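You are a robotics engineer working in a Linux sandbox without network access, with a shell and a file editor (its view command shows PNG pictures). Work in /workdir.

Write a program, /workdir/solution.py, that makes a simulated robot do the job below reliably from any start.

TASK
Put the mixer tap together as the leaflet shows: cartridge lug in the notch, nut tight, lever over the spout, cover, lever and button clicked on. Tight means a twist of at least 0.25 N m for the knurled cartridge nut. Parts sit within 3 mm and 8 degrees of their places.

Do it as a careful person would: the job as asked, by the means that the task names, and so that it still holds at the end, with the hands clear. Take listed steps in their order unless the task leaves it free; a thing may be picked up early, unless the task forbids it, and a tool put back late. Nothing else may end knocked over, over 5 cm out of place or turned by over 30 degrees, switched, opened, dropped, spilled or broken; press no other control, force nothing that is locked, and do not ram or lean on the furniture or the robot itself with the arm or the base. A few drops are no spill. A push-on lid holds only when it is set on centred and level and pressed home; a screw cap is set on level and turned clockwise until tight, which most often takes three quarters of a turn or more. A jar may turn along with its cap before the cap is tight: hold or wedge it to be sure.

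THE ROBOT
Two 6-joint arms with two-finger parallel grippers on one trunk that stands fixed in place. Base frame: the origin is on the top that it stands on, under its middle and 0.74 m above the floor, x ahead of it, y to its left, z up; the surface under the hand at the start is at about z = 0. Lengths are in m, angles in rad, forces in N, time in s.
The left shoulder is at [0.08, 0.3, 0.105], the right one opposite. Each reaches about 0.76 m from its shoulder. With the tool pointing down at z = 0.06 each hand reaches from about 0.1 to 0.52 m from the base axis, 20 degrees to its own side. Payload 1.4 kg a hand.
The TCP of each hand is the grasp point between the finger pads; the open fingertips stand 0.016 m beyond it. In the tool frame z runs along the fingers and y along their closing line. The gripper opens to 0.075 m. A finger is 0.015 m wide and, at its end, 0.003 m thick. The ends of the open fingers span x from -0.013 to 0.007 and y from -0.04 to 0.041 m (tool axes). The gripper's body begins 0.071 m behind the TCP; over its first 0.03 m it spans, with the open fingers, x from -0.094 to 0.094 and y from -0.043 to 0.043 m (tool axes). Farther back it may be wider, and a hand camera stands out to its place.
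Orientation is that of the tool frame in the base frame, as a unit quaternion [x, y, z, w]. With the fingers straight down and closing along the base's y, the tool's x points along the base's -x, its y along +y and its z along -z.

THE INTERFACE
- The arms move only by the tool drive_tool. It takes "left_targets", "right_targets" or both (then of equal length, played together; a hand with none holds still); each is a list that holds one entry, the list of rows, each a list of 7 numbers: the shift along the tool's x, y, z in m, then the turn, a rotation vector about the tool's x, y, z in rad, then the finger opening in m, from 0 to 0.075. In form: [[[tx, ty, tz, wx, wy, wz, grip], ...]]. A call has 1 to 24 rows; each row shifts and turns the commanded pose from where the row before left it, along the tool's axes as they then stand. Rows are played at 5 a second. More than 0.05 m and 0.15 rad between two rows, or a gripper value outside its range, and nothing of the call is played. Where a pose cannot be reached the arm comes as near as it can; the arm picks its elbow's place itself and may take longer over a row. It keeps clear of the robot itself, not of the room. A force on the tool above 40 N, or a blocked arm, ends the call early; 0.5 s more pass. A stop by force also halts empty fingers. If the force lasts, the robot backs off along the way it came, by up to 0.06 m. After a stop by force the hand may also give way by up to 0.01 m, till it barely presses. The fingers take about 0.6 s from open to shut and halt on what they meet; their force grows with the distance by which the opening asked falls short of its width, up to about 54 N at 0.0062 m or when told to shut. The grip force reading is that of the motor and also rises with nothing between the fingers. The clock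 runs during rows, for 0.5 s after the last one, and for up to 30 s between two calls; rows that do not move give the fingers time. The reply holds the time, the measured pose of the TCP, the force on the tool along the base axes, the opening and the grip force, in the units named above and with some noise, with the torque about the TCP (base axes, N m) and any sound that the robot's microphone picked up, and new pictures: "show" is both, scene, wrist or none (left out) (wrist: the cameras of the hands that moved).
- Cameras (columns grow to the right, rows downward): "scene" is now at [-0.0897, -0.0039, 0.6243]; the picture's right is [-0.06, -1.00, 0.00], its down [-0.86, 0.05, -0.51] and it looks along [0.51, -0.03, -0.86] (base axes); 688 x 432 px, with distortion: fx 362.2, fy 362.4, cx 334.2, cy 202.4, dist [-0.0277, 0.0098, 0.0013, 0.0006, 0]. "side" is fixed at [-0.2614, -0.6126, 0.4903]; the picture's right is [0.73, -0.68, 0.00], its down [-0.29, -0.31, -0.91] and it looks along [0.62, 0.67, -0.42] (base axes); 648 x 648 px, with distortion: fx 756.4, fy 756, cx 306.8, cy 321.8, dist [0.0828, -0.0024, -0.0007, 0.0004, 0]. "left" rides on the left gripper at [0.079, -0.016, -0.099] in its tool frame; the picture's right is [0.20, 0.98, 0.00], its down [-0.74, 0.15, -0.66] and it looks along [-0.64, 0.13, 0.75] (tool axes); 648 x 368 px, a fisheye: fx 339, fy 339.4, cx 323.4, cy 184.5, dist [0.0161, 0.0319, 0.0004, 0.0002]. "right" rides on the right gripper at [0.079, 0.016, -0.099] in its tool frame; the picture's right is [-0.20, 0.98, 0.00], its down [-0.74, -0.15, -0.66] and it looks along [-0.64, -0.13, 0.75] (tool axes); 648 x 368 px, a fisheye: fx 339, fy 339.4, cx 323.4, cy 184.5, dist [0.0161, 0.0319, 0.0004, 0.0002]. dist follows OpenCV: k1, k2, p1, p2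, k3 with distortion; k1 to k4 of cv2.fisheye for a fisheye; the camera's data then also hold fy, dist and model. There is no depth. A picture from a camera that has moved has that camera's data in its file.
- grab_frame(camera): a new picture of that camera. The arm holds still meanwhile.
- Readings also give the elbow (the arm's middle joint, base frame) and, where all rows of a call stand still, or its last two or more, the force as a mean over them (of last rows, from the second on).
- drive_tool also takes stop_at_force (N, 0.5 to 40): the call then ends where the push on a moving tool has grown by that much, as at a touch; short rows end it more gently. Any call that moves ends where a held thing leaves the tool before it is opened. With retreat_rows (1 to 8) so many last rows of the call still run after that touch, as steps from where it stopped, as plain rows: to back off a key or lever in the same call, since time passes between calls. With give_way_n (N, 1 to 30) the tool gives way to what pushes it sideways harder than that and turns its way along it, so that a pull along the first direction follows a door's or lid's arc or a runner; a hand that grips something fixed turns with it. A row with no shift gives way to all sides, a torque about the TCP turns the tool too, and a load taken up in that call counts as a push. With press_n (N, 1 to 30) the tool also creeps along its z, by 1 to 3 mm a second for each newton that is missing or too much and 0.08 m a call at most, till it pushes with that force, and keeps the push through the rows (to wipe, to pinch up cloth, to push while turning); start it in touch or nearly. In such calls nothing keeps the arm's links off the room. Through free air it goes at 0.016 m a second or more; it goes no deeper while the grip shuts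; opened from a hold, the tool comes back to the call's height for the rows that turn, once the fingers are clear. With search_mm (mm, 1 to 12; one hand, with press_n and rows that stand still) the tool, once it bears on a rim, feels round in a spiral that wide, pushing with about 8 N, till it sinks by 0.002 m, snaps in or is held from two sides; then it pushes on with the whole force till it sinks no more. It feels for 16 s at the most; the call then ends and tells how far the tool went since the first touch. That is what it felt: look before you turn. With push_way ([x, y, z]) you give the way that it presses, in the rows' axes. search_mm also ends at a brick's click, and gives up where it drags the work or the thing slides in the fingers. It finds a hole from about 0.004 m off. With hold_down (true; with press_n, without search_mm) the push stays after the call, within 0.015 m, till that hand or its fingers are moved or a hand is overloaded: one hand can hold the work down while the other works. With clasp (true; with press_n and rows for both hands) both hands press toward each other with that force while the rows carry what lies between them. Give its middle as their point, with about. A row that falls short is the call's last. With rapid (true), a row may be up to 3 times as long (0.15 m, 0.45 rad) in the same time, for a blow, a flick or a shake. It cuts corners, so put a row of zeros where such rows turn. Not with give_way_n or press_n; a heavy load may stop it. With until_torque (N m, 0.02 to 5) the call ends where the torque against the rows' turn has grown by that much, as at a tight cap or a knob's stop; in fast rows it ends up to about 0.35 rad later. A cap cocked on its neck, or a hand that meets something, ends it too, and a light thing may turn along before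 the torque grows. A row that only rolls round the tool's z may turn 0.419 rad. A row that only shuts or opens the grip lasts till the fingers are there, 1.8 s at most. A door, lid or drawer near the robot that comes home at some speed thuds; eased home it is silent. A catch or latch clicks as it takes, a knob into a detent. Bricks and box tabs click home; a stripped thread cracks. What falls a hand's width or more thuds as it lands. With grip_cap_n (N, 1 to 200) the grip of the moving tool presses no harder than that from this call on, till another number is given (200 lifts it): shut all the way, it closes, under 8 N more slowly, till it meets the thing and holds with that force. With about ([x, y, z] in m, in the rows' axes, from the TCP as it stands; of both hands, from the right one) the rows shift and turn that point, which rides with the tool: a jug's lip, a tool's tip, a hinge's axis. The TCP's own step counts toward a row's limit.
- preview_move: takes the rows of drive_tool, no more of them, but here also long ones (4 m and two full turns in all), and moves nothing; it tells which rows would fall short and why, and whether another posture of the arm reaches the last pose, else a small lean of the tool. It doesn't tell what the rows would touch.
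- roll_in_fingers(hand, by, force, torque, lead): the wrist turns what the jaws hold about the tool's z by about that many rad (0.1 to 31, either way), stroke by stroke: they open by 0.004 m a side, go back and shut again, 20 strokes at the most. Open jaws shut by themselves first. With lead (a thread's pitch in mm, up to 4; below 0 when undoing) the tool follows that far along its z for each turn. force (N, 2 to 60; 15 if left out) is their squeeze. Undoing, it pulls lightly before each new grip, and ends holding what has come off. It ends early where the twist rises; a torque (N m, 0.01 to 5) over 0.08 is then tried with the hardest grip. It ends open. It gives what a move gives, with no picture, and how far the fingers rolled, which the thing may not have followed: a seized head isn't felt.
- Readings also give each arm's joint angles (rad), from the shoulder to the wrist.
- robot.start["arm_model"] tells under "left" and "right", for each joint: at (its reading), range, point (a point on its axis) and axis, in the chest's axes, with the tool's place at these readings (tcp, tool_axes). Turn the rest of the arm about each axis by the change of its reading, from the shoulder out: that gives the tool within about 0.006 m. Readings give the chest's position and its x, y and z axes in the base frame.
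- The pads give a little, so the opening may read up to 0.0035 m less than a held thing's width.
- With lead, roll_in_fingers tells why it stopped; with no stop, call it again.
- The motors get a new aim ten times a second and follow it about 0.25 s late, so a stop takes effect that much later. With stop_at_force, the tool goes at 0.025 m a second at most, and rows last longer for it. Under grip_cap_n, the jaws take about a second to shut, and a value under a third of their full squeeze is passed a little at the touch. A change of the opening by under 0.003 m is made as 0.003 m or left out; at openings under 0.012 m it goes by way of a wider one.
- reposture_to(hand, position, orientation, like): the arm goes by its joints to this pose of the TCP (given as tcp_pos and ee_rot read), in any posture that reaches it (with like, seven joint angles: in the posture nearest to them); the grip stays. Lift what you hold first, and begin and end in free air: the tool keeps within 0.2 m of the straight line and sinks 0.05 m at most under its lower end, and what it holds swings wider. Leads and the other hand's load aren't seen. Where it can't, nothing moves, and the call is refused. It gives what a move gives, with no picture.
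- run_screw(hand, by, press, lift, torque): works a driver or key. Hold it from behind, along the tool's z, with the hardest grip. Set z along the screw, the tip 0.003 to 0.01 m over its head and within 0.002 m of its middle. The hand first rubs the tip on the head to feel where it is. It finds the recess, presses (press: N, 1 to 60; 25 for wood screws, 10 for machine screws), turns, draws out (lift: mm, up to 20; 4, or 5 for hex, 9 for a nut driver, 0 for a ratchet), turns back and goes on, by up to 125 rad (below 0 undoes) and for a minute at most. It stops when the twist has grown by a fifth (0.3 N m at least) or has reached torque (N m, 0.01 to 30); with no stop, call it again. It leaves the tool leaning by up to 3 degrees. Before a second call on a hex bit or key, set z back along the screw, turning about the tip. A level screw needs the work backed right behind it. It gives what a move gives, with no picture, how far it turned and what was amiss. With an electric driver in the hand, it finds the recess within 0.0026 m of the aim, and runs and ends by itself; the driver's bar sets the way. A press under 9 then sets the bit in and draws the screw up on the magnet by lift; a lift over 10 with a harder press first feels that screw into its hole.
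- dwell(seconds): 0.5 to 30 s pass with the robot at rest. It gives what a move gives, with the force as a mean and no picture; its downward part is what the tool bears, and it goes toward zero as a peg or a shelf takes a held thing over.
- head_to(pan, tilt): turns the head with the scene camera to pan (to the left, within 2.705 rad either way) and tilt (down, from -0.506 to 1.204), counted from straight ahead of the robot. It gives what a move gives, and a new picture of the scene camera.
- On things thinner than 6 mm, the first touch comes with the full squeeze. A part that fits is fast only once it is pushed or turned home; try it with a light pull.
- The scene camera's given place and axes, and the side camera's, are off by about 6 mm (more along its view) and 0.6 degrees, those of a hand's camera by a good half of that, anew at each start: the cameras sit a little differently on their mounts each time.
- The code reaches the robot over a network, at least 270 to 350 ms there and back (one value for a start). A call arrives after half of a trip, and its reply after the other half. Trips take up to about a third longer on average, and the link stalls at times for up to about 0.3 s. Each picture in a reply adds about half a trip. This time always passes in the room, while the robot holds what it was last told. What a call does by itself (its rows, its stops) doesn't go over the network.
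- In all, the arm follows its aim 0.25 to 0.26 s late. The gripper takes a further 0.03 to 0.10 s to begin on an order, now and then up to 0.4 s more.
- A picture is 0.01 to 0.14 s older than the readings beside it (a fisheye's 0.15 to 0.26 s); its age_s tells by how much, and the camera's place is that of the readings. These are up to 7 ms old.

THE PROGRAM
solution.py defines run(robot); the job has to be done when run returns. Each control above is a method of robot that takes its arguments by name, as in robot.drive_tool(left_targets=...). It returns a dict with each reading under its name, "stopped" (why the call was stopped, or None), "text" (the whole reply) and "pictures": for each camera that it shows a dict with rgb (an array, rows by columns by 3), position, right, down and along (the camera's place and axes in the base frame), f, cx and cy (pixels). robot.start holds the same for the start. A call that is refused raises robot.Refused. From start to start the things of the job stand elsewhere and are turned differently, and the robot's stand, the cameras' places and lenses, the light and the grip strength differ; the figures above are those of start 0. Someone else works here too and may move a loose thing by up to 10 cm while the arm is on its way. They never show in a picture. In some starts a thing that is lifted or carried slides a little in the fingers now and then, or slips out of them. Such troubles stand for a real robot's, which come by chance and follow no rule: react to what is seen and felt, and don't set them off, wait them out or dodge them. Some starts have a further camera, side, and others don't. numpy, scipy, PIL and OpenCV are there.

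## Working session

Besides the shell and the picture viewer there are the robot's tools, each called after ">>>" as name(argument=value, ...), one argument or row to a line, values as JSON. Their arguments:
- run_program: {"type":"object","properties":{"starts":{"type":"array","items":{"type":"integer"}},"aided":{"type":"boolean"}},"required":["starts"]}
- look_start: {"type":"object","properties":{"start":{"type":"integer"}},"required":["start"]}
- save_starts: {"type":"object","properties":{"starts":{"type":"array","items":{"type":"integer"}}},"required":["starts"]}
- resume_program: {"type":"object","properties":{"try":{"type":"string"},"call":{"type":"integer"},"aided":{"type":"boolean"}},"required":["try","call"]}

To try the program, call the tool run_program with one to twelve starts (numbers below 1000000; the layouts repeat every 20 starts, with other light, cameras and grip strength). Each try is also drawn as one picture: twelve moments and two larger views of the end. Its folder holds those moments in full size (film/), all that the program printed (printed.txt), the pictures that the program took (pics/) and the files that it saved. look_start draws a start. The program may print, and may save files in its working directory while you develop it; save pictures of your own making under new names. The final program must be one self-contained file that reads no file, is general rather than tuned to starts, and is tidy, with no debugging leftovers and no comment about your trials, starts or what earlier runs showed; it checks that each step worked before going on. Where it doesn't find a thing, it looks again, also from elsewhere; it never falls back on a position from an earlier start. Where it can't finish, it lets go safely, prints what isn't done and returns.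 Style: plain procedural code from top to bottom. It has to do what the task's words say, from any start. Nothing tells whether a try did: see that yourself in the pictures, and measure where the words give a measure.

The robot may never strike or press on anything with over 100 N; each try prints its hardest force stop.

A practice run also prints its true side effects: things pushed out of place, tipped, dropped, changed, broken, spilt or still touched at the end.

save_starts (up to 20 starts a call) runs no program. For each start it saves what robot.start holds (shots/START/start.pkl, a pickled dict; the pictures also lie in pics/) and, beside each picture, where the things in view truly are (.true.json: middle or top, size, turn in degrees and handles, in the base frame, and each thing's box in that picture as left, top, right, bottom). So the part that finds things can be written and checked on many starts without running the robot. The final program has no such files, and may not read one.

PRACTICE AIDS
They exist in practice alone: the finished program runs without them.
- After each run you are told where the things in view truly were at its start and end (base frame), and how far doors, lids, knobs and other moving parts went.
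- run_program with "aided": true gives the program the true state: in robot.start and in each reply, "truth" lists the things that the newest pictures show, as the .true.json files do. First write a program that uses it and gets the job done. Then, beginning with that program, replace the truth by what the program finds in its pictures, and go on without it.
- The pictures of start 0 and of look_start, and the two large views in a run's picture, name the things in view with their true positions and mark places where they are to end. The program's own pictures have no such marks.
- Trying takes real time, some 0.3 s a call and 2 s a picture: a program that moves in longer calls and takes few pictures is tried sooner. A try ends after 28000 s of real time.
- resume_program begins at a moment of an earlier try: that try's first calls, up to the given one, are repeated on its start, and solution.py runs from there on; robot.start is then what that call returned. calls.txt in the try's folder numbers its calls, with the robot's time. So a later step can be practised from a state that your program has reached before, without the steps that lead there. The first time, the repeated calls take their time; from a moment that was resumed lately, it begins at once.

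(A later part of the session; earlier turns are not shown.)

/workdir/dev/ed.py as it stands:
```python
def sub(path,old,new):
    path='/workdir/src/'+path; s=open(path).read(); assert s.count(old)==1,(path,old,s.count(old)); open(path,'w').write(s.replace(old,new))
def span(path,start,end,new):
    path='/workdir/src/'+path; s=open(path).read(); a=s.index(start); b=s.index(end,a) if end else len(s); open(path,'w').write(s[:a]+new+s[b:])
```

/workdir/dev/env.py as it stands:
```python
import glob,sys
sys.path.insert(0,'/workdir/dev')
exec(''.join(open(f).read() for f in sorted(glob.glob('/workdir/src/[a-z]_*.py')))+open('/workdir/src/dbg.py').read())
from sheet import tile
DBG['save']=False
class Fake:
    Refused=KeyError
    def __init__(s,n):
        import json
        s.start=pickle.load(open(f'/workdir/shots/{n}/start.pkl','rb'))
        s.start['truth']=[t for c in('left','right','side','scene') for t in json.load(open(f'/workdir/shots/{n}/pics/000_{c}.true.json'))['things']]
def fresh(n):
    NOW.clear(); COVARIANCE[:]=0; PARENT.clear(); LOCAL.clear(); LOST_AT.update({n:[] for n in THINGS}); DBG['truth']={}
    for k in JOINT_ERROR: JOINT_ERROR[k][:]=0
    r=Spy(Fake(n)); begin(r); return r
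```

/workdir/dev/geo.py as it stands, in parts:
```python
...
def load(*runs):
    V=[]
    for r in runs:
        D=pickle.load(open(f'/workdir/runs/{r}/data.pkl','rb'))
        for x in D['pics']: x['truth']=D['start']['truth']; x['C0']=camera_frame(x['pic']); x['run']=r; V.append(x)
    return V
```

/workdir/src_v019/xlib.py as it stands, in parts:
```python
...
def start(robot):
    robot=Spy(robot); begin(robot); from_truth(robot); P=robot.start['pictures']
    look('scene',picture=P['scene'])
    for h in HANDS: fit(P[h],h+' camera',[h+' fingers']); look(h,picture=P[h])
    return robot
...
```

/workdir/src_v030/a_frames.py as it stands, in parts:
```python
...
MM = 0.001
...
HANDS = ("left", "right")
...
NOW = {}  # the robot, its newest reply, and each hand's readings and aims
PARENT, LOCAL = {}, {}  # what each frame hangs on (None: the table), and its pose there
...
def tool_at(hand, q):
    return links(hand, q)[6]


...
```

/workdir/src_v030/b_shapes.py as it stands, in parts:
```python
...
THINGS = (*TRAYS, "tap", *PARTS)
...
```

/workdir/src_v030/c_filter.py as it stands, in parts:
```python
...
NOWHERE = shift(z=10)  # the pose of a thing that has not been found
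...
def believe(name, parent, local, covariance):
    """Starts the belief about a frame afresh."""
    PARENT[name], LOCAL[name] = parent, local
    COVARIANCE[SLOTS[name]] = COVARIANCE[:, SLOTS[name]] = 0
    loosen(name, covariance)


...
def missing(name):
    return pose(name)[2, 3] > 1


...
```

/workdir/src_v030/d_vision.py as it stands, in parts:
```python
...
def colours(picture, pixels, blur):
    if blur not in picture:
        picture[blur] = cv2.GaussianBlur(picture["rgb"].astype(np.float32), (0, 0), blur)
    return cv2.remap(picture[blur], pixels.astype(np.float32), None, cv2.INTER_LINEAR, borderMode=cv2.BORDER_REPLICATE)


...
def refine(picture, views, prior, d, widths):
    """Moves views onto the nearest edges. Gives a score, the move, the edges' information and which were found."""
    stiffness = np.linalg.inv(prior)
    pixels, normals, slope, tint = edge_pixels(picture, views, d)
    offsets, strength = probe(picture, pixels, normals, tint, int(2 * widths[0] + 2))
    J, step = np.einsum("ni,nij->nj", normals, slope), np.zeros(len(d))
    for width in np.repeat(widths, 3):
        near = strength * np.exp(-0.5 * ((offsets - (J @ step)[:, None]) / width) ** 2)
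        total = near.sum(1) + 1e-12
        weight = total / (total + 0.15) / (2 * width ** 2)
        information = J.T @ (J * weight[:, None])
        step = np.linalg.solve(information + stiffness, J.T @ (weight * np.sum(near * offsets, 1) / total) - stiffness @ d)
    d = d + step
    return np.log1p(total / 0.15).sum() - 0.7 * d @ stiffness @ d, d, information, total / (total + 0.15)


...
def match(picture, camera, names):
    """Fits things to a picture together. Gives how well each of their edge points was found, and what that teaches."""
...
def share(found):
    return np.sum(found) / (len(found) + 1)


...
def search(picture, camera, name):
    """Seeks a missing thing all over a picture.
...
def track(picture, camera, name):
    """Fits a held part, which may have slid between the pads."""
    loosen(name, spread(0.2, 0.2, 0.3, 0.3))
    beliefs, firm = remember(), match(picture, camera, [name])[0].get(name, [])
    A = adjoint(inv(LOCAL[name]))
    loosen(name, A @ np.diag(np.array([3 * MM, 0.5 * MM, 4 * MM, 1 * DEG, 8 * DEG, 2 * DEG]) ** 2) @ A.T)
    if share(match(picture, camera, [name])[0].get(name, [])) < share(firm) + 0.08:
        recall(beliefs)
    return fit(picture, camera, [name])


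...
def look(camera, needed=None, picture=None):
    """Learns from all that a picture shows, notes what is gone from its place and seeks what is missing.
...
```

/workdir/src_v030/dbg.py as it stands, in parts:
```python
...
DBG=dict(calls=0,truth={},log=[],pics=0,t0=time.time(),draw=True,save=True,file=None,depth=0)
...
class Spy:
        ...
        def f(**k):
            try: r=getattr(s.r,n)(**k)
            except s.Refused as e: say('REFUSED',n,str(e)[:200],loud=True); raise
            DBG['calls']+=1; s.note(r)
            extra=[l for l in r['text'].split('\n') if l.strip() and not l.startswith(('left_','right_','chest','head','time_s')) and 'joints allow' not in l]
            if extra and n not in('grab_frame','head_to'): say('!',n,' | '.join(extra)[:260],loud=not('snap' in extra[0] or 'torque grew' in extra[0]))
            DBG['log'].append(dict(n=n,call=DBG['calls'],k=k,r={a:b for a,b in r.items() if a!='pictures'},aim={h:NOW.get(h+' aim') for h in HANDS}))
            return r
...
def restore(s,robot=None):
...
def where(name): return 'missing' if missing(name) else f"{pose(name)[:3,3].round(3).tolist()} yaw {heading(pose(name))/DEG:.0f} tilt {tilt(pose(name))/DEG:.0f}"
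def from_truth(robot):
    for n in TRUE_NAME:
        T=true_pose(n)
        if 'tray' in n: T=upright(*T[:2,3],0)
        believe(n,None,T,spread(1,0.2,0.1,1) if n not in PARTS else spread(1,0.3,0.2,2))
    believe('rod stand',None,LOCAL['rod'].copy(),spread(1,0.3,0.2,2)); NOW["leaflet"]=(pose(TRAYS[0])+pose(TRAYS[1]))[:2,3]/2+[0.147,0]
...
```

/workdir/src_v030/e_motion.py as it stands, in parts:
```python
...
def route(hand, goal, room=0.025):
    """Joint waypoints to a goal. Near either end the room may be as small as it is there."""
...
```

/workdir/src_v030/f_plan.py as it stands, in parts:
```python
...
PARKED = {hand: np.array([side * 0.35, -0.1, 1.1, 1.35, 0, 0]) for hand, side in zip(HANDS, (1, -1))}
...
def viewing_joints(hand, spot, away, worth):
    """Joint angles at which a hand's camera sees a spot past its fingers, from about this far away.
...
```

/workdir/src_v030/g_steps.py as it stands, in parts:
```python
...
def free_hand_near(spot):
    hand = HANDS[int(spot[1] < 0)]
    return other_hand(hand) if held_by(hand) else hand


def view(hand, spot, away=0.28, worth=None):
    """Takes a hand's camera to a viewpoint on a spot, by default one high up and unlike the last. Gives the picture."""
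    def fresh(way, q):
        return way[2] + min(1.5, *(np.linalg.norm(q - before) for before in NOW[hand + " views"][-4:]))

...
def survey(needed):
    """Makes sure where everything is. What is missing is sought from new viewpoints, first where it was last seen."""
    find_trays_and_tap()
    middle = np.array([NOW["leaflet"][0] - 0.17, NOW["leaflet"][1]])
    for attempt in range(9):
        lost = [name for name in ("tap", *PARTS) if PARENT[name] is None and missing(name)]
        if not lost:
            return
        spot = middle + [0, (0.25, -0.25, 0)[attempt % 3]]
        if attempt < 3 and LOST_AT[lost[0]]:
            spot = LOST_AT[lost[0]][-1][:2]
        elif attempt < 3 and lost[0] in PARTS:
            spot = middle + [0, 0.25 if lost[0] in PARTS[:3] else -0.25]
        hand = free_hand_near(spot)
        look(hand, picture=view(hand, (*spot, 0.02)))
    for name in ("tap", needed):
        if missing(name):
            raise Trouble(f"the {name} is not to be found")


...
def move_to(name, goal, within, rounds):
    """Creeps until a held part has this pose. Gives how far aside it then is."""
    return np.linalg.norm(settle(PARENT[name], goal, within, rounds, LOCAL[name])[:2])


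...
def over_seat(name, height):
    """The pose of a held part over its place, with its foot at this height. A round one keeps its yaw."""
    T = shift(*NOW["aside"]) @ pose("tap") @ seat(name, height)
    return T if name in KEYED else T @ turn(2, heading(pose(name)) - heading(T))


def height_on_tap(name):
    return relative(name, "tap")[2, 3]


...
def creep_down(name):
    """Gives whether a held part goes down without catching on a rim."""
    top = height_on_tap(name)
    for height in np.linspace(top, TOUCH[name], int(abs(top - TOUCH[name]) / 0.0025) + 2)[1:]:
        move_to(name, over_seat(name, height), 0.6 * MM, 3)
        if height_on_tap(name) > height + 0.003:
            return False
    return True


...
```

>>> save_starts(
  starts=[240,241,242,243,244,245,246,247,248,249,250,251,252,253,254,255,256,257,258,259],
)

```text
shots/240: start.pkl, pics/000_scene.true.json, pics/000_right.true.json, pics/000_left.true.json, pics/000_side.true.json
shots/241: start.pkl, pics/000_scene.true.json, pics/000_right.true.json, pics/000_left.true.json, pics/000_side.true.json
shots/242: start.pkl, pics/000_scene.true.json, pics/000_right.true.json, pics/000_left.true.json, pics/000_side.true.json
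shots/243: start.pkl, pics/000_scene.true.json, pics/000_right.true.json, pics/000_left.true.json, pics/000_side.true.json
shots/244: start.pkl, pics/000_scene.true.json, pics/000_right.true.json, pics/000_left.true.json, pics/000_side.true.json
shots/245: start.pkl, pics/000_scene.true.json, pics/000_right.true.json, pics/000_left.true.json, pics/000_side.true.json
shots/246: start.pkl, pics/000_scene.true.json, pics/000_right.true.json, pics/000_left.true.json, pics/000_side.true.json
shots/247: start.pkl, pics/000_scene.true.json, pics/000_right.true.json, pics/000_left.true.json, pics/000_side.true.json
shots/248: start.pkl, pics/000_scene.true.json, pics/000_right.true.json, pics/000_left.true.json, pics/000_side.true.json
shots/249: start.pkl, pics/000_scene.true.json, pics/000_right.true.json, pics/000_left.true.json, pics/000_side.true.json
shots/250: start.pkl, pics/000_scene.true.json, pics/000_right.true.json, pics/000_left.true.json, pics/000_side.true.json
shots/251: start.pkl, pics/000_scene.true.json, pics/000_right.true.json, pics/000_left.true.json, pics/000_side.true.json
shots/252: start.pkl, pics/000_scene.true.json, pics/000_right.true.json, pics/000_left.true.json, pics/000_side.true.json
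shots/253: start.pkl, pics/000_scene.true.json, pics/000_right.true.json, pics/000_left.true.json, pics/000_side.true.json
shots/254: start.pkl, pics/000_scene.true.json, pics/000_right.true.json, pics/000_left.true.json, pics/000_side.true.json
shots/255: start.pkl, pics/000_scene.true.json, pics/000_right.true.json, pics/000_left.true.json, pics/000_side.true.json
shots/256: start.pkl, pics/000_scene.true.json, pics/000_right.true.json, pics/000_left.true.json, pics/000_side.true.json
shots/257: start.pkl, pics/000_scene.true.json, pics/000_right.true.json, pics/000_left.true.json, pics/000_side.true.json
shots/258: start.pkl, pics/000_scene.true.json, pics/000_right.true.json, pics/000_left.true.json, pics/000_side.true.json
shots/259: start.pkl, pics/000_scene.true.json, pics/000_right.true.json, pics/000_left.true.json, pics/000_side.true.json
```

>>> save_starts(
  starts=[260,261,262,263,264,265,266,267,268,269,270,271,272,273,274,275,276,277,278,279],
)

```text
shots/260: start.pkl, pics/000_scene.true.json, pics/000_right.true.json, pics/000_left.true.json, pics/000_side.true.json
shots/261: start.pkl, pics/000_scene.true.json, pics/000_right.true.json, pics/000_left.true.json, pics/000_side.true.json
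shots/262: start.pkl, pics/000_scene.true.json, pics/000_right.true.json, pics/000_left.true.json, pics/000_side.true.json
shots/263: start.pkl, pics/000_scene.true.json, pics/000_right.true.json, pics/000_left.true.json, pics/000_side.true.json
shots/264: start.pkl, pics/000_scene.true.json, pics/000_right.true.json, pics/000_left.true.json, pics/000_side.true.json
shots/265: start.pkl, pics/000_scene.true.json, pics/000_right.true.json, pics/000_left.true.json, pics/000_side.true.json
shots/266: start.pkl, pics/000_scene.true.json, pics/000_right.true.json, pics/000_left.true.json, pics/000_side.true.json
shots/267: start.pkl, pics/000_scene.true.json, pics/000_right.true.json, pics/000_left.true.json, pics/000_side.true.json
shots/268: start.pkl, pics/000_scene.true.json, pics/000_right.true.json, pics/000_left.true.json, pics/000_side.true.json
shots/269: start.pkl, pics/000_scene.true.json, pics/000_right.true.json, pics/000_left.true.json, pics/000_side.true.json
shots/270: start.pkl, pics/000_scene.true.json, pics/000_right.true.json, pics/000_left.true.json, pics/000_side.true.json
shots/271: start.pkl, pics/000_scene.true.json, pics/000_right.true.json, pics/000_left.true.json, pics/000_side.true.json
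shots/272: start.pkl, pics/000_scene.true.json, pics/000_right.true.json, pics/000_left.true.json, pics/000_side.true.json
shots/273: start.pkl, pics/000_scene.true.json, pics/000_right.true.json, pics/000_left.true.json, pics/000_side.true.json
shots/274: start.pkl, pics/000_scene.true.json, pics/000_right.true.json, pics/000_left.true.json, pics/000_side.true.json
shots/275: start.pkl, pics/000_scene.true.json, pics/000_right.true.json, pics/000_left.true.json, pics/000_side.true.json
shots/276: start.pkl, pics/000_scene.true.json, pics/000_right.true.json, pics/000_left.true.json, pics/000_side.true.json
shots/277: start.pkl, pics/000_scene.true.json, pics/000_right.true.json, pics/000_left.true.json, pics/000_side.true.json
shots/278: start.pkl, pics/000_scene.true.json, pics/000_right.true.json, pics/000_left.true.json, pics/000_side.true.json
shots/279: start.pkl, pics/000_scene.true.json, pics/000_right.true.json, pics/000_left.true.json, pics/000_side.true.json
```

>>> save_starts(
  starts=[280,281,282,283,284,285,286,287,288,289,290,291,292,293,294,295,296,297,298,299],
)

```text
shots/280: start.pkl, pics/000_scene.true.json, pics/000_right.true.json, pics/000_left.true.json, pics/000_side.true.json
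shots/281: start.pkl, pics/000_scene.true.json, pics/000_right.true.json, pics/000_left.true.json, pics/000_side.true.json
shots/282: start.pkl, pics/000_scene.true.json, pics/000_right.true.json, pics/000_left.true.json, pics/000_side.true.json
shots/283: start.pkl, pics/000_scene.true.json, pics/000_right.true.json, pics/000_left.true.json, pics/000_side.true.json
shots/284: start.pkl, pics/000_scene.true.json, pics/000_right.true.json, pics/000_left.true.json, pics/000_side.true.json
shots/285: start.pkl, pics/000_scene.true.json, pics/000_right.true.json, pics/000_left.true.json, pics/000_side.true.json
shots/286: start.pkl, pics/000_scene.true.json, pics/000_right.true.json, pics/000_left.true.json, pics/000_side.true.json
shots/287: start.pkl, pics/000_scene.true.json, pics/000_right.true.json, pics/000_left.true.json, pics/000_side.true.json
shots/288: start.pkl, pics/000_scene.true.json, pics/000_right.true.json, pics/000_left.true.json, pics/000_side.true.json
shots/289: start.pkl, pics/000_scene.true.json, pics/000_right.true.json, pics/000_left.true.json, pics/000_side.true.json
shots/290: start.pkl, pics/000_scene.true.json, pics/000_right.true.json, pics/000_left.true.json, pics/000_side.true.json
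shots/291: start.pkl, pics/000_scene.true.json, pics/000_right.true.json, pics/000_left.true.json, pics/000_side.true.json
shots/292: start.pkl, pics/000_scene.true.json, pics/000_right.true.json, pics/000_left.true.json, pics/000_side.true.json
shots/293: start.pkl, pics/000_scene.true.json, pics/000_right.true.json, pics/000_left.true.json, pics/000_side.true.json
shots/294: start.pkl, pics/000_scene.true.json, pics/000_right.true.json, pics/000_left.true.json, pics/000_side.true.json
shots/295: start.pkl, pics/000_scene.true.json, pics/000_right.true.json, pics/000_left.true.json, pics/000_side.true.json
shots/296: start.pkl, pics/000_scene.true.json, pics/000_right.true.json, pics/000_left.true.json, pics/000_side.true.json
shots/297: start.pkl, pics/000_scene.true.json, pics/000_right.true.json, pics/000_left.true.json, pics/000_side.true.json
shots/298: start.pkl, pics/000_scene.true.json, pics/000_right.true.json, pics/000_left.true.json, pics/000_side.true.json
shots/299: start.pkl, pics/000_scene.true.json, pics/000_right.true.json, pics/000_left.true.json, pics/000_side.true.json
```

```bash
cd /workdir; cat > dev/expo2.py <<'EOF'
import glob,pickle,numpy as np,cv2
R={c:[] for c in('left','right','scene')}
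for d in sorted(glob.glob('/workdir/shots/*'),key=lambda s:int(s.split('/')[-1])):
    s=pickle.load(open(d+'/start.pkl','rb'))
    for c in R:
        a=s['pictures'][c]['rgb'].astype(np.float32); g=a.mean(2); b1,b2=cv2.GaussianBlur(g,(0,0),0.8),cv2.GaussianBlur(g,(0,0),2.0)
        gr=lambda x:np.percentile(np.hypot(*np.gradient(x)),99)
        m=np.log(a.mean((0,1)))
        R[c].append((int(d.split('/')[-1]),np.median(a),(a.min(2)>=245).mean()*100,gr(b1)/gr(b2),np.median(np.abs(g-cv2.blur(g,(3,3)))),m[0]-m[1],m[2]-m[1]))
for c,v in R.items():
    v=np.array(v); print(c,len(v))
    for i,n in enumerate(('median','sat%','sharp','noise','r/g','b/g'),1):
        o=np.argsort(v[:,i]); print(f'  {n:7s} mid {np.median(v[:,i]):.2f} low',[(int(v[k,0]),round(float(v[k,i]),2)) for k in o[:4]],'high',[(int(v[k,0]),round(float(v[k,i]),2)) for k in o[-5:]])
EOF
python3 dev/expo2.py
```

```text
left 120
  median  mid 141.00 low [(215, 110.0), (9, 113.0), (4, 115.0), (13, 116.0)] high [(290, 165.0), (263, 166.0), (231, 168.0), (210, 174.0), (216, 179.0)]
  sat%    mid 0.00 low [(0, 0.0), (2, 0.0), (3, 0.0), (4, 0.0)] high [(216, 0.48), (19, 0.6), (262, 0.78), (210, 1.87), (299, 1.97)]
  sharp   mid 1.60 low [(284, 1.42), (244, 1.42), (4, 1.44), (15, 1.44)] high [(12, 1.72), (240, 1.72), (283, 1.74), (216, 1.75), (271, 1.8)]
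  noise   mid 0.70 low [(220, 0.41), (244, 0.41), (270, 0.41), (1, 0.44)] high [(283, 1.33), (293, 1.37), (248, 1.37), (253, 1.41), (291, 1.41)]
  r/g     mid 0.09 low [(2, -0.01), (249, 0.0), (292, 0.02), (259, 0.03)] high [(280, 0.16), (207, 0.16), (12, 0.16), (16, 0.18), (9, 0.19)]
  b/g     mid -0.23 low [(9, -0.31), (277, -0.3), (11, -0.3), (230, -0.29)] high [(216, -0.16), (238, -0.15), (297, -0.15), (249, -0.13), (210, -0.09)]
right 120
  median  mid 134.50 low [(13, 100.0), (5, 107.0), (270, 108.0), (11, 109.0)] high [(249, 175.0), (288, 179.0), (277, 184.0), (238, 196.0), (255, 196.0)]
  sat%    mid 0.00 low [(0, 0.0), (1, 0.0), (3, 0.0), (6, 0.0)] high [(255, 5.14), (213, 5.44), (277, 5.55), (19, 5.99), (210, 6.12)]
  sharp   mid 1.61 low [(272, 1.4), (271, 1.42), (233, 1.45), (212, 1.45)] high [(256, 1.79), (276, 1.79), (298, 1.8), (216, 1.84), (236, 1.87)]
  noise   mid 0.78 low [(9, 0.48), (17, 0.48), (243, 0.48), (214, 0.48)] high [(260, 1.41), (276, 1.41), (298, 1.41), (217, 1.44), (235, 1.44)]
  r/g     mid 0.09 low [(6, -0.01), (238, -0.0), (210, 0.0), (286, 0.01)] high [(246, 0.15), (270, 0.15), (229, 0.15), (232, 0.18), (13, 0.21)]
  b/g     mid -0.22 low [(13, -0.32), (11, -0.32), (259, -0.31), (265, -0.31)] high [(6, -0.15), (216, -0.14), (288, -0.13), (210, -0.13), (238, -0.1)]
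scene 120
  median  mid 149.50 low [(13, 116.0), (237, 122.0), (276, 124.0), (11, 128.0)] high [(286, 171.0), (0, 172.0), (287, 173.0), (270, 175.0), (216, 179.0)]
  sat%    mid 0.09 low [(1, 0.0), (7, 0.0), (13, 0.0), (9, 0.0)] high [(270, 1.81), (216, 1.84), (255, 1.85), (262, 2.29), (286, 2.61)]
  sharp   mid 1.83 low [(18, 1.69), (210, 1.71), (3, 1.71), (204, 1.72)] high [(260, 2.0), (286, 2.0), (235, 2.01), (282, 2.02), (283, 2.04)]
  noise   mid 1.04 low [(251, 0.67), (242, 0.7), (244, 0.7), (226, 0.7)] high [(282, 1.63), (235, 1.67), (12, 1.67), (248, 1.7), (284, 1.7)]
  r/g     mid 0.10 low [(290, 0.01), (210, 0.03), (247, 0.03), (212, 0.04)] high [(18, 0.15), (265, 0.15), (264, 0.15), (254, 0.16), (214, 0.2)]
  b/g     mid -0.20 low [(276, -0.29), (264, -0.27), (9, -0.26), (254, -0.25)] high [(273, -0.12), (201, -0.12), (247, -0.12), (297, -0.11), (210, -0.08)]
```

```bash
cd /workdir; ls runs/030_start117/pics | head -8; python3 - <<'EOF'
import cv2,glob,numpy as np
fs=sorted(glob.glob('/workdir/runs/030_start117/pics/*right.png'))
print([(f[-13:-10],int(np.median(cv2.imread(f)))) for f in fs[:14]])
ims=[cv2.imread(f) for f in (fs[0],'/workdir/shots/17/pics/000_right.png','/workdir/shots/238/pics/000_right.png','/workdir/shots/255/pics/000_right.png')]
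cv2.imwrite('/workdir/pics/m.png',np.vstack([np.hstack(ims[:2]),np.hstack(ims[2:])]))
EOF
```

```text
000_left.json
000_left.png
000_right.json
000_right.png
000_scene.json
000_scene.png
000_side.json
000_side.png
[('000', 252), ('021', 252), ('025', 252), ('028', 250), ('032', 252), ('036', 252), ('042', 253), ('052', 250), ('056', 253), ('064', 251), ('066', 253), ('069', 195), ('071', 157), ('076', 203)]
```

View /workdir/pics/m.png

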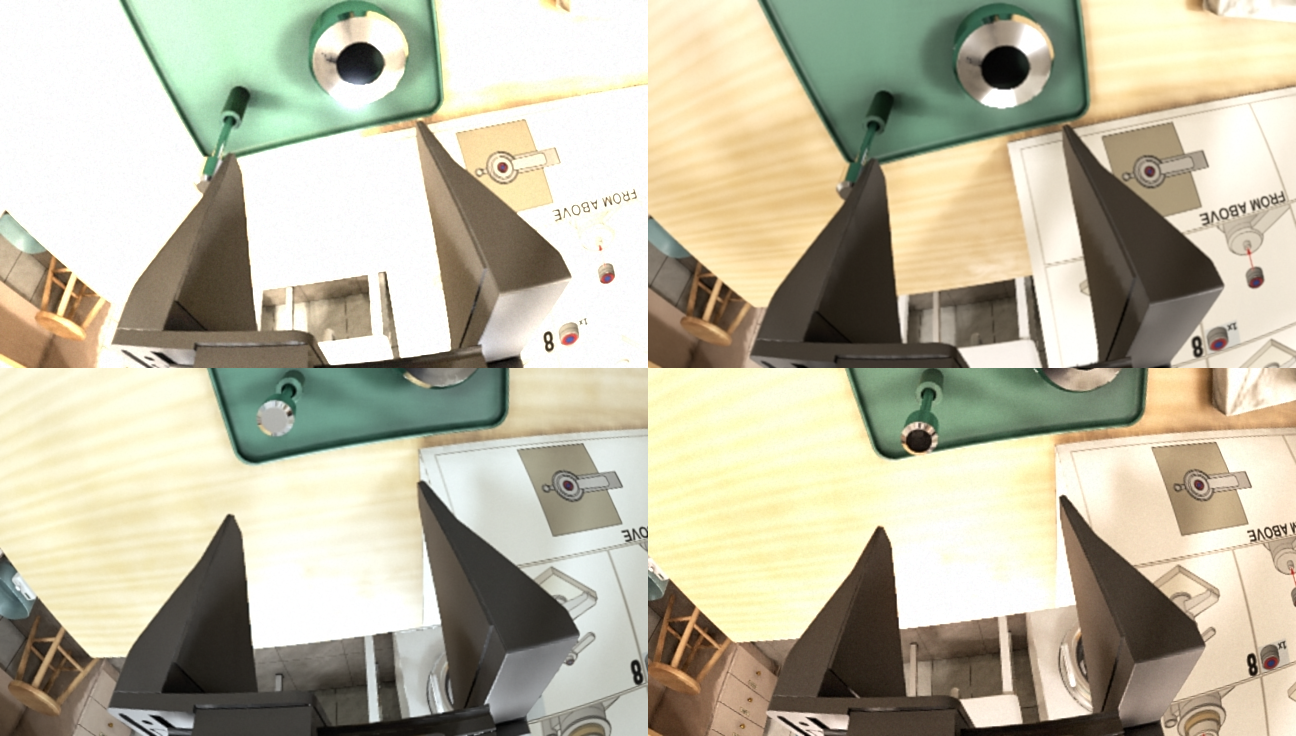

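```bash
cd /workdir; cat dev/re1.py; cat > /tmp/e.py <<'EOF'
exec(open('/workdir/dev/ed.py').read())
sub('d_vision.py','''    """Moves views onto the nearest edges. Gives a score, the move, the edges' information and which were found."""
''','''    """Moves views onto the nearest edges. Gives a score, the move, the edges' information and which were found.

    Where the picture is burnt out, an edge counts as half found.
    """
''')
sub('d_vision.py','''    d = d + step
    return np.log1p(total / 0.15).sum() - 0.7 * d @ stiffness @ d, d, information, total / (total + 0.15)
''','''    d, burnt = d + step, colours(picture, pixels[None], 1.0)[0, :, 1] > 240
    return np.log1p(total / 0.15).sum() - 0.7 * d @ stiffness @ d, d, information, np.maximum(total / (total + 0.15), burnt / 2)
''')
EOF
python3 /tmp/e.py; cat > dev/re2.py <<'EOF'
exec(open("/workdir/dev/env.py").read()); DBG['mute']=1
run=sys.argv[1]
for k in map(int,sys.argv[2].split(',')):
    p=pickle.load(open(f"/workdir/runs/{run}/dbg/{k:03d}.pkl",'rb')); restore(p['state']); was=[n for n in THINGS if missing(n)]
    try: out=look(p['camera'],p['needed'],p['picture']); e=''
    except Trouble as t: out={}; e=t
    print(k,p['camera'],p['needed'],'|'.join(f'{n[:7]} {share(s):.2f}/{len(s)}' for n,s in out.items()),e,'NEW',[n+' '+where(n) for n in was if not missing(n)],'LOST',[n for n in THINGS if missing(n) and n not in was])
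EOF
python3 dev/re2.py 030_start117 4,5,6,8,9,10,12,13,16,17,18,19,20,21,59,60,66,67,78,79,80,84
```

```text
# replay the looks of a run from picture a to b with the present code (arm readings from the saved states)
exec(open("/workdir/dev/env.py").read())
run,a,b=sys.argv[1],int(sys.argv[2]),int(sys.argv[3]); DBG['loud']=len(sys.argv)>4
for k in range(a,b+1):
    p=pickle.load(open(f'/workdir/runs/{run}/dbg/{k:03d}.pkl','rb')); restore(p['state']); DBG['pics']=k
    try: look(p['camera'],p['needed'],p['picture'])
    except Trouble as e: print(k,'Trouble',e)
4 right None right t 0.83/58|tap 0.48/23|cover 0.68/147  NEW ['lever [0.302, -0.275, 0.005] yaw 179 tilt 0', 'rod [0.269, -0.357, 0.005] yaw -35 tilt 0'] LOST []
5 right None left tr 0.82/33|tap 0.67/250  NEW [] LOST []
6 right None right t 0.82/55|cover 0.71/147  NEW ['lever [0.3, -0.275, 0.005] yaw 179 tilt 0'] LOST []
8 right None left tr 0.79/23|right t 0.80/56|tap 0.62/254|seal 0.75/38|cartrid 0.66/124|nut 0.72/15|cover 0.73/134|lever 0.69/138  NEW [] LOST []
9 right None right t 0.82/63|cover 0.79/66|lever 0.71/122  NEW ['rod [0.409, -0.356, 0.005] yaw 145 tilt 0'] LOST []
10 right None right t 0.82/73|tap 0.46/12|cover 0.70/117|lever 0.73/143  NEW ['rod [0.409, -0.355, 0.005] yaw 136 tilt 0'] LOST []
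12 right None right t 0.81/61|tap 0.63/21|cover 0.75/71|lever 0.75/131|rod 0.60/66  NEW [] LOST []
13 right None left tr 0.81/28|right t 0.82/35|tap 0.64/220|nut 0.71/42  NEW [] LOST []
16 right None right t 0.79/31|tap 0.61/232|cover 0.68/77|lever 0.75/19  NEW [] LOST []
17 right seal left tr 0.81/60|tap 0.56/125|seal 0.79/50|cartrid 0.74/118|nut 0.81/23  NEW [] LOST []
18 right seal left tr 0.71/52|tap 0.55/89|seal 0.78/50|cartrid 0.70/115|nut 0.79/16  NEW [] LOST []
19 right None left tr 0.82/60|tap 0.55/112|cartrid 0.69/55|seal 0.77/42  NEW [] LOST []
20 right tap left tr 0.84/64|tap 0.65/140|cartrid 0.73/124|nut 0.82/76|seal 0.76/42  NEW [] LOST []
21 right tap left tr 0.85/58|tap 0.63/133|cartrid 0.72/124|nut 0.82/76|seal 0.82/42  NEW [] LOST []
59 right None right t 0.83/67|cover 0.76/67|lever 0.67/126|rod 0.57/66  NEW [] LOST []
60 right None right t 0.78/65|tap 0.59/186|cartrid 0.56/47|cover 0.70/133|lever 0.70/31  NEW [] LOST []
66 right None right t 0.80/57|cover 0.79/80|lever 0.69/96|rod 0.52/58  NEW [] LOST []
67 right None left tr 0.82/49|right t 0.71/61|tap 0.60/79|cover 0.71/134|lever 0.64/138  NEW [] LOST []
78 right tap left tr 0.83/60|tap 0.63/46|cartrid 0.62/42|nut 0.74/51  NEW [] LOST []
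79 right tap left tr 0.84/47|tap 0.64/87|cartrid 0.70/44|nut 0.73/55  NEW [] LOST []
80 right tap left tr 0.80/62|tap 0.58/139|cartrid 0.65/43|nut 0.73/51  NEW [] LOST []
84 right tap left tr 0.84/68|tap 0.61/134|cartrid 0.65/45|nut 0.73/49  NEW [] LOST []
```

```bash
cd /workdir; cat > /tmp/e.py <<'EOF'
exec(open('/workdir/dev/ed.py').read())
sub('d_vision.py','[0, :, 1] > 240','[0].min(1) > 235')
EOF
python3 /tmp/e.py; python3 dev/re2.py 030_start117 4,9,12,16,17,18,19,20,59,60,65,66,67,78,79,80,84 | cut -c1-200; grep -n "button\|bear" runs/030_start113/log.txt | grep -v "pic [0-5]" | sed -n '1,40p' | cut -c1-200; cd dev; python3 mont.py 030_start113 68,70,71,72,73,74
```

```text
4 right None right t 0.83/58|tap 0.48/23|cover 0.68/147  NEW ['lever [0.302, -0.275, 0.005] yaw 179 tilt 0', 'rod [0.269, -0.357, 0.005] yaw -35 tilt 0'] LOST []
9 right None right t 0.82/63|cover 0.78/66|lever 0.69/122  NEW ['rod [0.409, -0.356, 0.005] yaw 145 tilt 0'] LOST []
12 right None right t 0.81/61|tap 0.61/21|cover 0.74/71|lever 0.75/131|rod 0.59/66  NEW [] LOST []
16 right None right t 0.79/31|tap 0.59/232|cover 0.68/77|lever 0.75/19  NEW [] LOST []
17 right seal left tr 0.81/60|tap 0.55/125|seal 0.79/50|cartrid 0.73/118|nut 0.81/23  NEW [] LOST []
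18 right seal left tr 0.68/52|tap 0.55/89|seal 0.78/50|cartrid 0.69/115|nut 0.79/16  NEW [] LOST []
19 right None left tr 0.82/60|tap 0.55/112|cartrid 0.69/55|seal 0.79/42  NEW [] LOST []
20 right tap left tr 0.84/64|tap 0.63/140|cartrid 0.71/124|nut 0.81/76|seal 0.76/42  NEW [] LOST []
59 right None right t 0.83/67|cover 0.74/67|lever 0.67/126|rod 0.57/66  NEW [] LOST []
60 right None right t 0.78/65|tap 0.58/186|cartrid 0.55/47|cover 0.69/133|lever 0.69/31  NEW [] LOST []
65 right None right t 0.83/64|cover 0.67/143|lever 0.69/137  NEW ['rod [0.41, -0.355, 0.005] yaw -178 tilt 0'] LOST []
66 right None right t 0.80/57|cover 0.79/80|lever 0.65/96|rod 0.35/58  NEW [] LOST []
67 right None left tr 0.82/49|right t 0.69/61|tap 0.53/79|cover 0.70/134|lever 0.63/138  NEW [] LOST []
78 right tap left tr 0.83/60|tap 0.62/46|cartrid 0.61/42|nut 0.74/50  NEW [] LOST []
79 right tap left tr 0.84/47|tap 0.64/87|cartrid 0.70/44|nut 0.72/55  NEW [] LOST []
80 right tap left tr 0.80/62|tap 0.58/139|cartrid 0.65/43|nut 0.72/52  NEW [] LOST []
84 right tap left tr 0.84/68|tap 0.60/134|cartrid 0.65/45|nut 0.73/49  NEW [] LOST []
15:c13   found button [0.311, -0.304, 0.005] yaw 48 tilt 0 
19:c18   pic 6 right 0.3s: right t 0.82/52|tap 0.50/89|cover 0.80/133|lever 0.50/133|button 0.79/64|rod 0.68/64
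64:c118     bear 8 7 rel [ 0.7 -0.5 94.4] tilt 0.6 yaw -0.8 F [-1.6, 1.5, 2.4] w 0.0231
65:c119     bear 4.0 1 rel [-0.1 -0.3 95.6] tilt 0.4 yaw -0.8 F [-0.6, 0.4, -0.5] w 0.0231
66:c120     bear 0 1 rel [-0.3 -0.5 96.3] tilt 0.4 yaw -0.6 F [-1.0, 2.4, -5.8] w 0.0231
69:c121     bear 18 7 rel [ 1.5 -0.1 91.6] tilt 0.6 yaw -0.6 F [-2.6, 2.3, 13.1] w 0.0231
70:c122     bear 22 7 rel [ 2.2 -0.4 90.6] tilt 0.6 yaw -0.5 F [-2.5, 2.2, 18.2] w 0.0231
71:c123     bear 11.0 1 rel [ 0.5  0.3 93.2] tilt 0.2 yaw -0.4 F [-2.2, 2.2, 5.5] w 0.0231
72:c124     bear 0 1 rel [-0.9  0.2 95.9] tilt 0.4 yaw -0.2 F [-1.0, 1.1, -2.4] w 0.0231
278:c461     bear 10 2 rel [ 0.3  0.6 99.9] tilt 0.5 yaw 120.2 F [0.7, -0.7, 7.8] w 0.0558
279:c462     bear 15 2 rel [ 0.4  0.8 99.1] tilt 0.6 yaw 120.2 F [1.0, -0.4, 13.0] w 0.0558
280:c463     bear 20 2 rel [ 0.9  1.3 97.6] tilt 0.9 yaw 120.2 F [-0.2, -0.2, 18.0] w 0.0558
282:c464     bear 25 2 rel [ 3.   3.3 93.7] tilt 1.6 yaw 120.2 F [-1.2, 0.4, 22.5] w 0.0558
283:c465     bear 12.5 1 rel [ 0.6  0.2 98.3] tilt 0.5 yaw 120.3 F [0.0, 0.6, 11.1] w 0.0558
284:c466     bear 0 1 rel [  0.5  -1.1 100.7] tilt 0.1 yaw 120.4 F [-0.2, 0.1, -1.5] w 0.0558
295:c474     pic 60 right 0.1s: right t 0.84/51|tap 0.56/146|cover 0.64/38|lever 0.75/117|button 0.78/64
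296:c479     pic 61 right 0.3s: right t 0.83/41|tap 0.60/158|cartrid 0.79/14|cover 0.61/60|button 0.71/25|rod 0.70/23|lever 0.77/103
306:c508     bear 10 2 rel [ -0.1   0.5 137.2] tilt 0.7 yaw 0.0 F [-1.4, -2.5, 4.9] w 0.0408
307:c509     bear 15 2 rel [  0.2   0.5 136.2] tilt 0.8 yaw 0.1 F [0.0, -0.4, 11.6] w 0.0408
308:c510     bear 20 2 rel [  0.7   0.7 135.1] tilt 1.0 yaw 0.1 F [-0.4, -0.1, 17.5] w 0.0408
310:c511     bear 25 2 rel [  2.4   2.1 131.8] tilt 1.7 yaw -0.0 F [-1.6, -2.3, 21.6] w 0.0408
311:c512     bear 12.5 1 rel [  0.3   0.4 135.5] tilt 0.8 yaw -0.1 F [-1.9, -2.7, 7.3] w 0.0408
312:c513     bear 0 1 rel [ -0.3   0.2 137.6] tilt 0.4 yaw -0.2 F [0.1, -0.1, -2.1] w 0.0408
317:c516 == fit_part('button',): sim 830s real 1224s cpu 40s pics 65
318:c516 fit_part button
320:c517   fetch button
321:c517     grip button right lean 30 yaw 48
322:c519     pic 66 right 0.1s: left tr 0.84/40|right t 0.84/60|tap 0.58/141|button 0.79/64
323:c521     pic 67 right 0.2s: left tr 0.84/57|right t 0.84/66|tap 0.52/101|button 0.76/64
324:c529     pic 68 right 0.2s: left tr 0.81/47|right t 0.84/61|tap 0.59/234|cover 0.64/71|rod 0.65/39|button 0.78/44
325:c531   pic 69 right 0.2s: left tr 0.84/42|cover 0.63/17|lever 0.73/97|button 0.81/44
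326:c531   line_up button 0.17300000000000001
327:c537     pic 70 right 0.2s: left tr 0.84/44|cover 0.70/35|lever 0.74/94|button 0.80/44
329:c550   lower button
330:c550     creep_down button
331:c553     CAUGHT button [0. 0.] rel [ -1.7  -1.8 174.9] 
332:c559     pic 71 right 0.2s: left tr 0.84/44|cover 0.70/30|lever 0.72/103|button 0.79/44
333:c559     look_across button
334:c561       SLID button [ 2.9  0.1 -1.1 -0.1  3.9  0.2] 0.71 pic 72
335:c561       pic 72 left 0.2s: right t 0.82/42|tap 0.77/63|cover 0.75/79|lever 0.78/122|rod 0.68/23|button 0.71/16
```

View /workdir/pics/m.png

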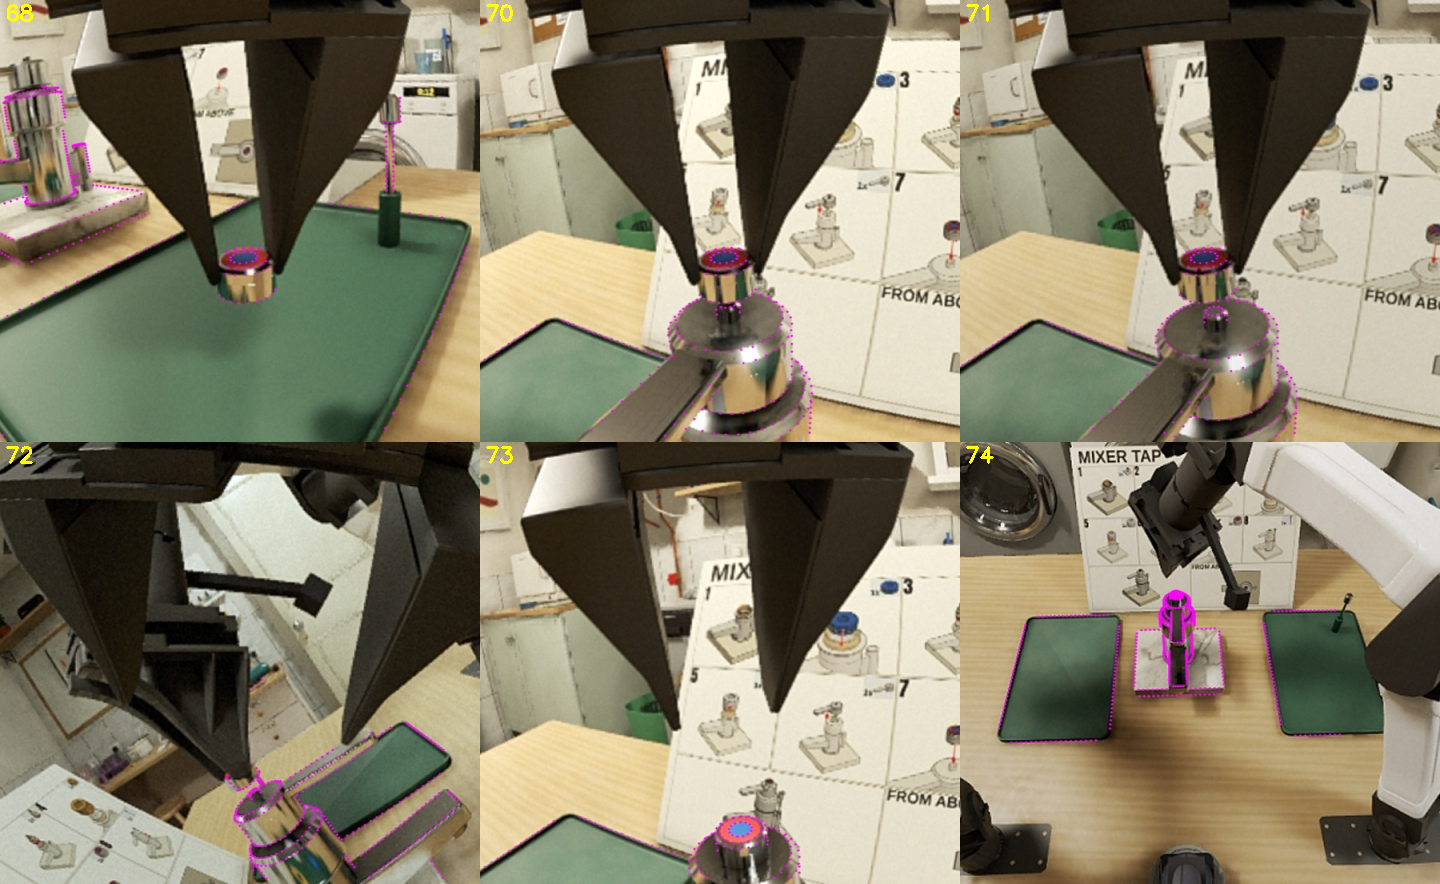

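```bash
cd /workdir; cat > /tmp/e.py <<'EOF'
exec(open('/workdir/dev/ed.py').read())
sub('d_vision.py','''    if share(match(picture, camera, [name])[0].get(name, [])) < share(firm) + 0.08:
''','''    if len(firm) < 22 or share(match(picture, camera, [name])[0].get(name, [])) < share(firm) + 0.08:
''')
sub('g_steps.py','''        move_to(name, over_seat(name, height), 0.6 * MM, 3)
        if height_on_tap(name) > height + 0.003:
            return False
''','''        for rounds in (3, 2):
            move_to(name, over_seat(name, height), 0.6 * MM, rounds)
            if height_on_tap(name) < height + 0.003:
                break
        else:
            return False
''')
sub('g_steps.py','''        hand = free_hand_near(spot)
        look(hand, picture=view(hand, (*spot, 0.02)))
''','''        hand = free_hand_near(spot if attempt < 6 else -spot)
        look(hand, picture=view(hand, (*spot, 0.02)))
''')
sub('g_steps.py','''    """Makes sure where everything is. What is missing is sought from new viewpoints, first where it was last seen."""
''','''    """Makes sure where everything is. What is missing is sought from new viewpoints: first where it was last seen,
    then all over the table, and at last with the farther hand."""
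''')
EOF
python3 /tmp/e.py; cat > /tmp/t.py <<'EOF'
exec(open("/workdir/dev/env.py").read()); DBG['mute']=1
for n in (0,4,6,7,16,19):
    r=fresh(n); from_truth(r); line=f'{n}: '
    for h in HANDS: NOW[h+' joints']=PARKED[h].copy()
    believe('button',None,NOWHERE,0)
    middle = np.array([NOW["leaflet"][0] - 0.17, NOW["leaflet"][1]])
    for dy in (0.25,-0.25,0):
        spot=middle+[0,dy]; h=free_hand_near(-spot)
        try:
            q=viewing_joints(h,(*spot,0.02),0.28,lambda way,q:way[2]); eye=(tool_at(h,q)@LOCAL[h+' camera'])[:3,3]; route(h,q,0.035); line+=f'{h[0]} {np.linalg.norm(eye[:2]-spot):.2f} z{eye[2]:.2f} | '
        except Trouble as e: line+=f'{e} | '
    print(line)
EOF
python3 /tmp/t.py; grep -h "SLID" runs/02[67]_*/log.txt runs/030*/log.txt | wc -l; cat > /tmp/t2.py <<'EOF'
import glob,re
for f in sorted(glob.glob('/workdir/runs/02[67]_*/log.txt')+glob.glob('/workdir/runs/030_*/log.txt')):
    L=open(f).read().split('\n')
    for i,l in enumerate(L):
        if 'SLID' in l:
            n=l.split()[2]; nxt=next(x for x in L[i+1:] if ' pic ' in x and 'BADFIT' not in x); m=re.search(n[:7]+r' [\d.]+/(\d+)',nxt)
            print(f.split('/')[-2][4:],' '.join(l.split()[2:]),nxt.split()[3],m and m.group(1))
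EOF
python3 /tmp/t2.py
```

```text
0: r 0.11 z0.25 | l 0.11 z0.26 | l 0.05 z0.27 | 
4: r 0.11 z0.25 | l 0.10 z0.28 | l 0.06 z0.27 | 
6: r 0.16 z0.24 | l 0.09 z0.27 | r 0.05 z0.28 | 
7: r 0.08 z0.26 | l 0.24 z0.24 | l 0.08 z0.26 | 
16: r 0.05 z0.27 | l 0.20 z0.25 | l 0.08 z0.27 | 
19: r 0.10 z0.26 | l 0.15 z0.24 | l 0.07 z0.26 | 
20
start57 lever [0. 0. 0. 0. 0. 0.] 0.50 pic 59 right 96
start57 lever [0. 0. 0. 0. 0. 0.] 0.51 pic 60 right 96
start100 lever [0. 0. 0. 0. 0. 0.] 0.52 pic 72 right 108
start100 lever [-1.9 -0. 0.1 0. -4.2 -0.1] 0.64 pic 73 right 107
start100 lever [-1.3 0. -1.1 0.9 -3.6 2.8] 0.64 pic 88 right 104
start100 lever [0. 0. 0. 0. 0. 0.] 0.54 pic 97 right 103
start103 rod [0. 0. 0. 0. 0. 0.] 0.00 pic 76 left None
start104 rod [0. 0. 0. 0. 0. 0.] 0.54 pic 71 right 30
start104 rod [0. 0. 0. 0. 0. 0.] 0.43 pic 72 right 12
start104 rod [0. 0. 0. 0. 0. 0.] 0.52 pic 74 right 25
start105 cover [ 3.5 0.1 -1.1 -0.1 4.6 0.1] 0.70 pic 48 right 116
start108 rod [0. 0. 0. 0. 0. 0.] 0.00 pic 71 left None
start110 nut [ 2.1 0.1 7.4 -0.1 -1.5 0.2] 0.80 pic 27 left 66
start113 cover [ 3. 0.1 -1.1 -0.1 4.3 0.1] 0.74 pic 56 right 114
start113 lever [-0.7 -0.3 1.3 -1.5 -2.5 -3.1] 0.73 pic 62 right 101
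start113 button [ 2.9 0.1 -1.1 -0.1 3.9 0.2] 0.71 pic 72 left 16
start118 rod [0. 0. 0. 0. 0. 0.] 0.00 pic 70 left None
start119 rod [0. 0. 0. 0. 0. 0.] 0.00 pic 79 left None
start120 nut [ 0.8 0. 4.1 0.2 0.3 -0.2] 0.71 pic 28 left 65
start120 lever [-1.2 -0.2 1.3 0.2 -5.6 -1.3] 0.73 pic 56 right 118
```

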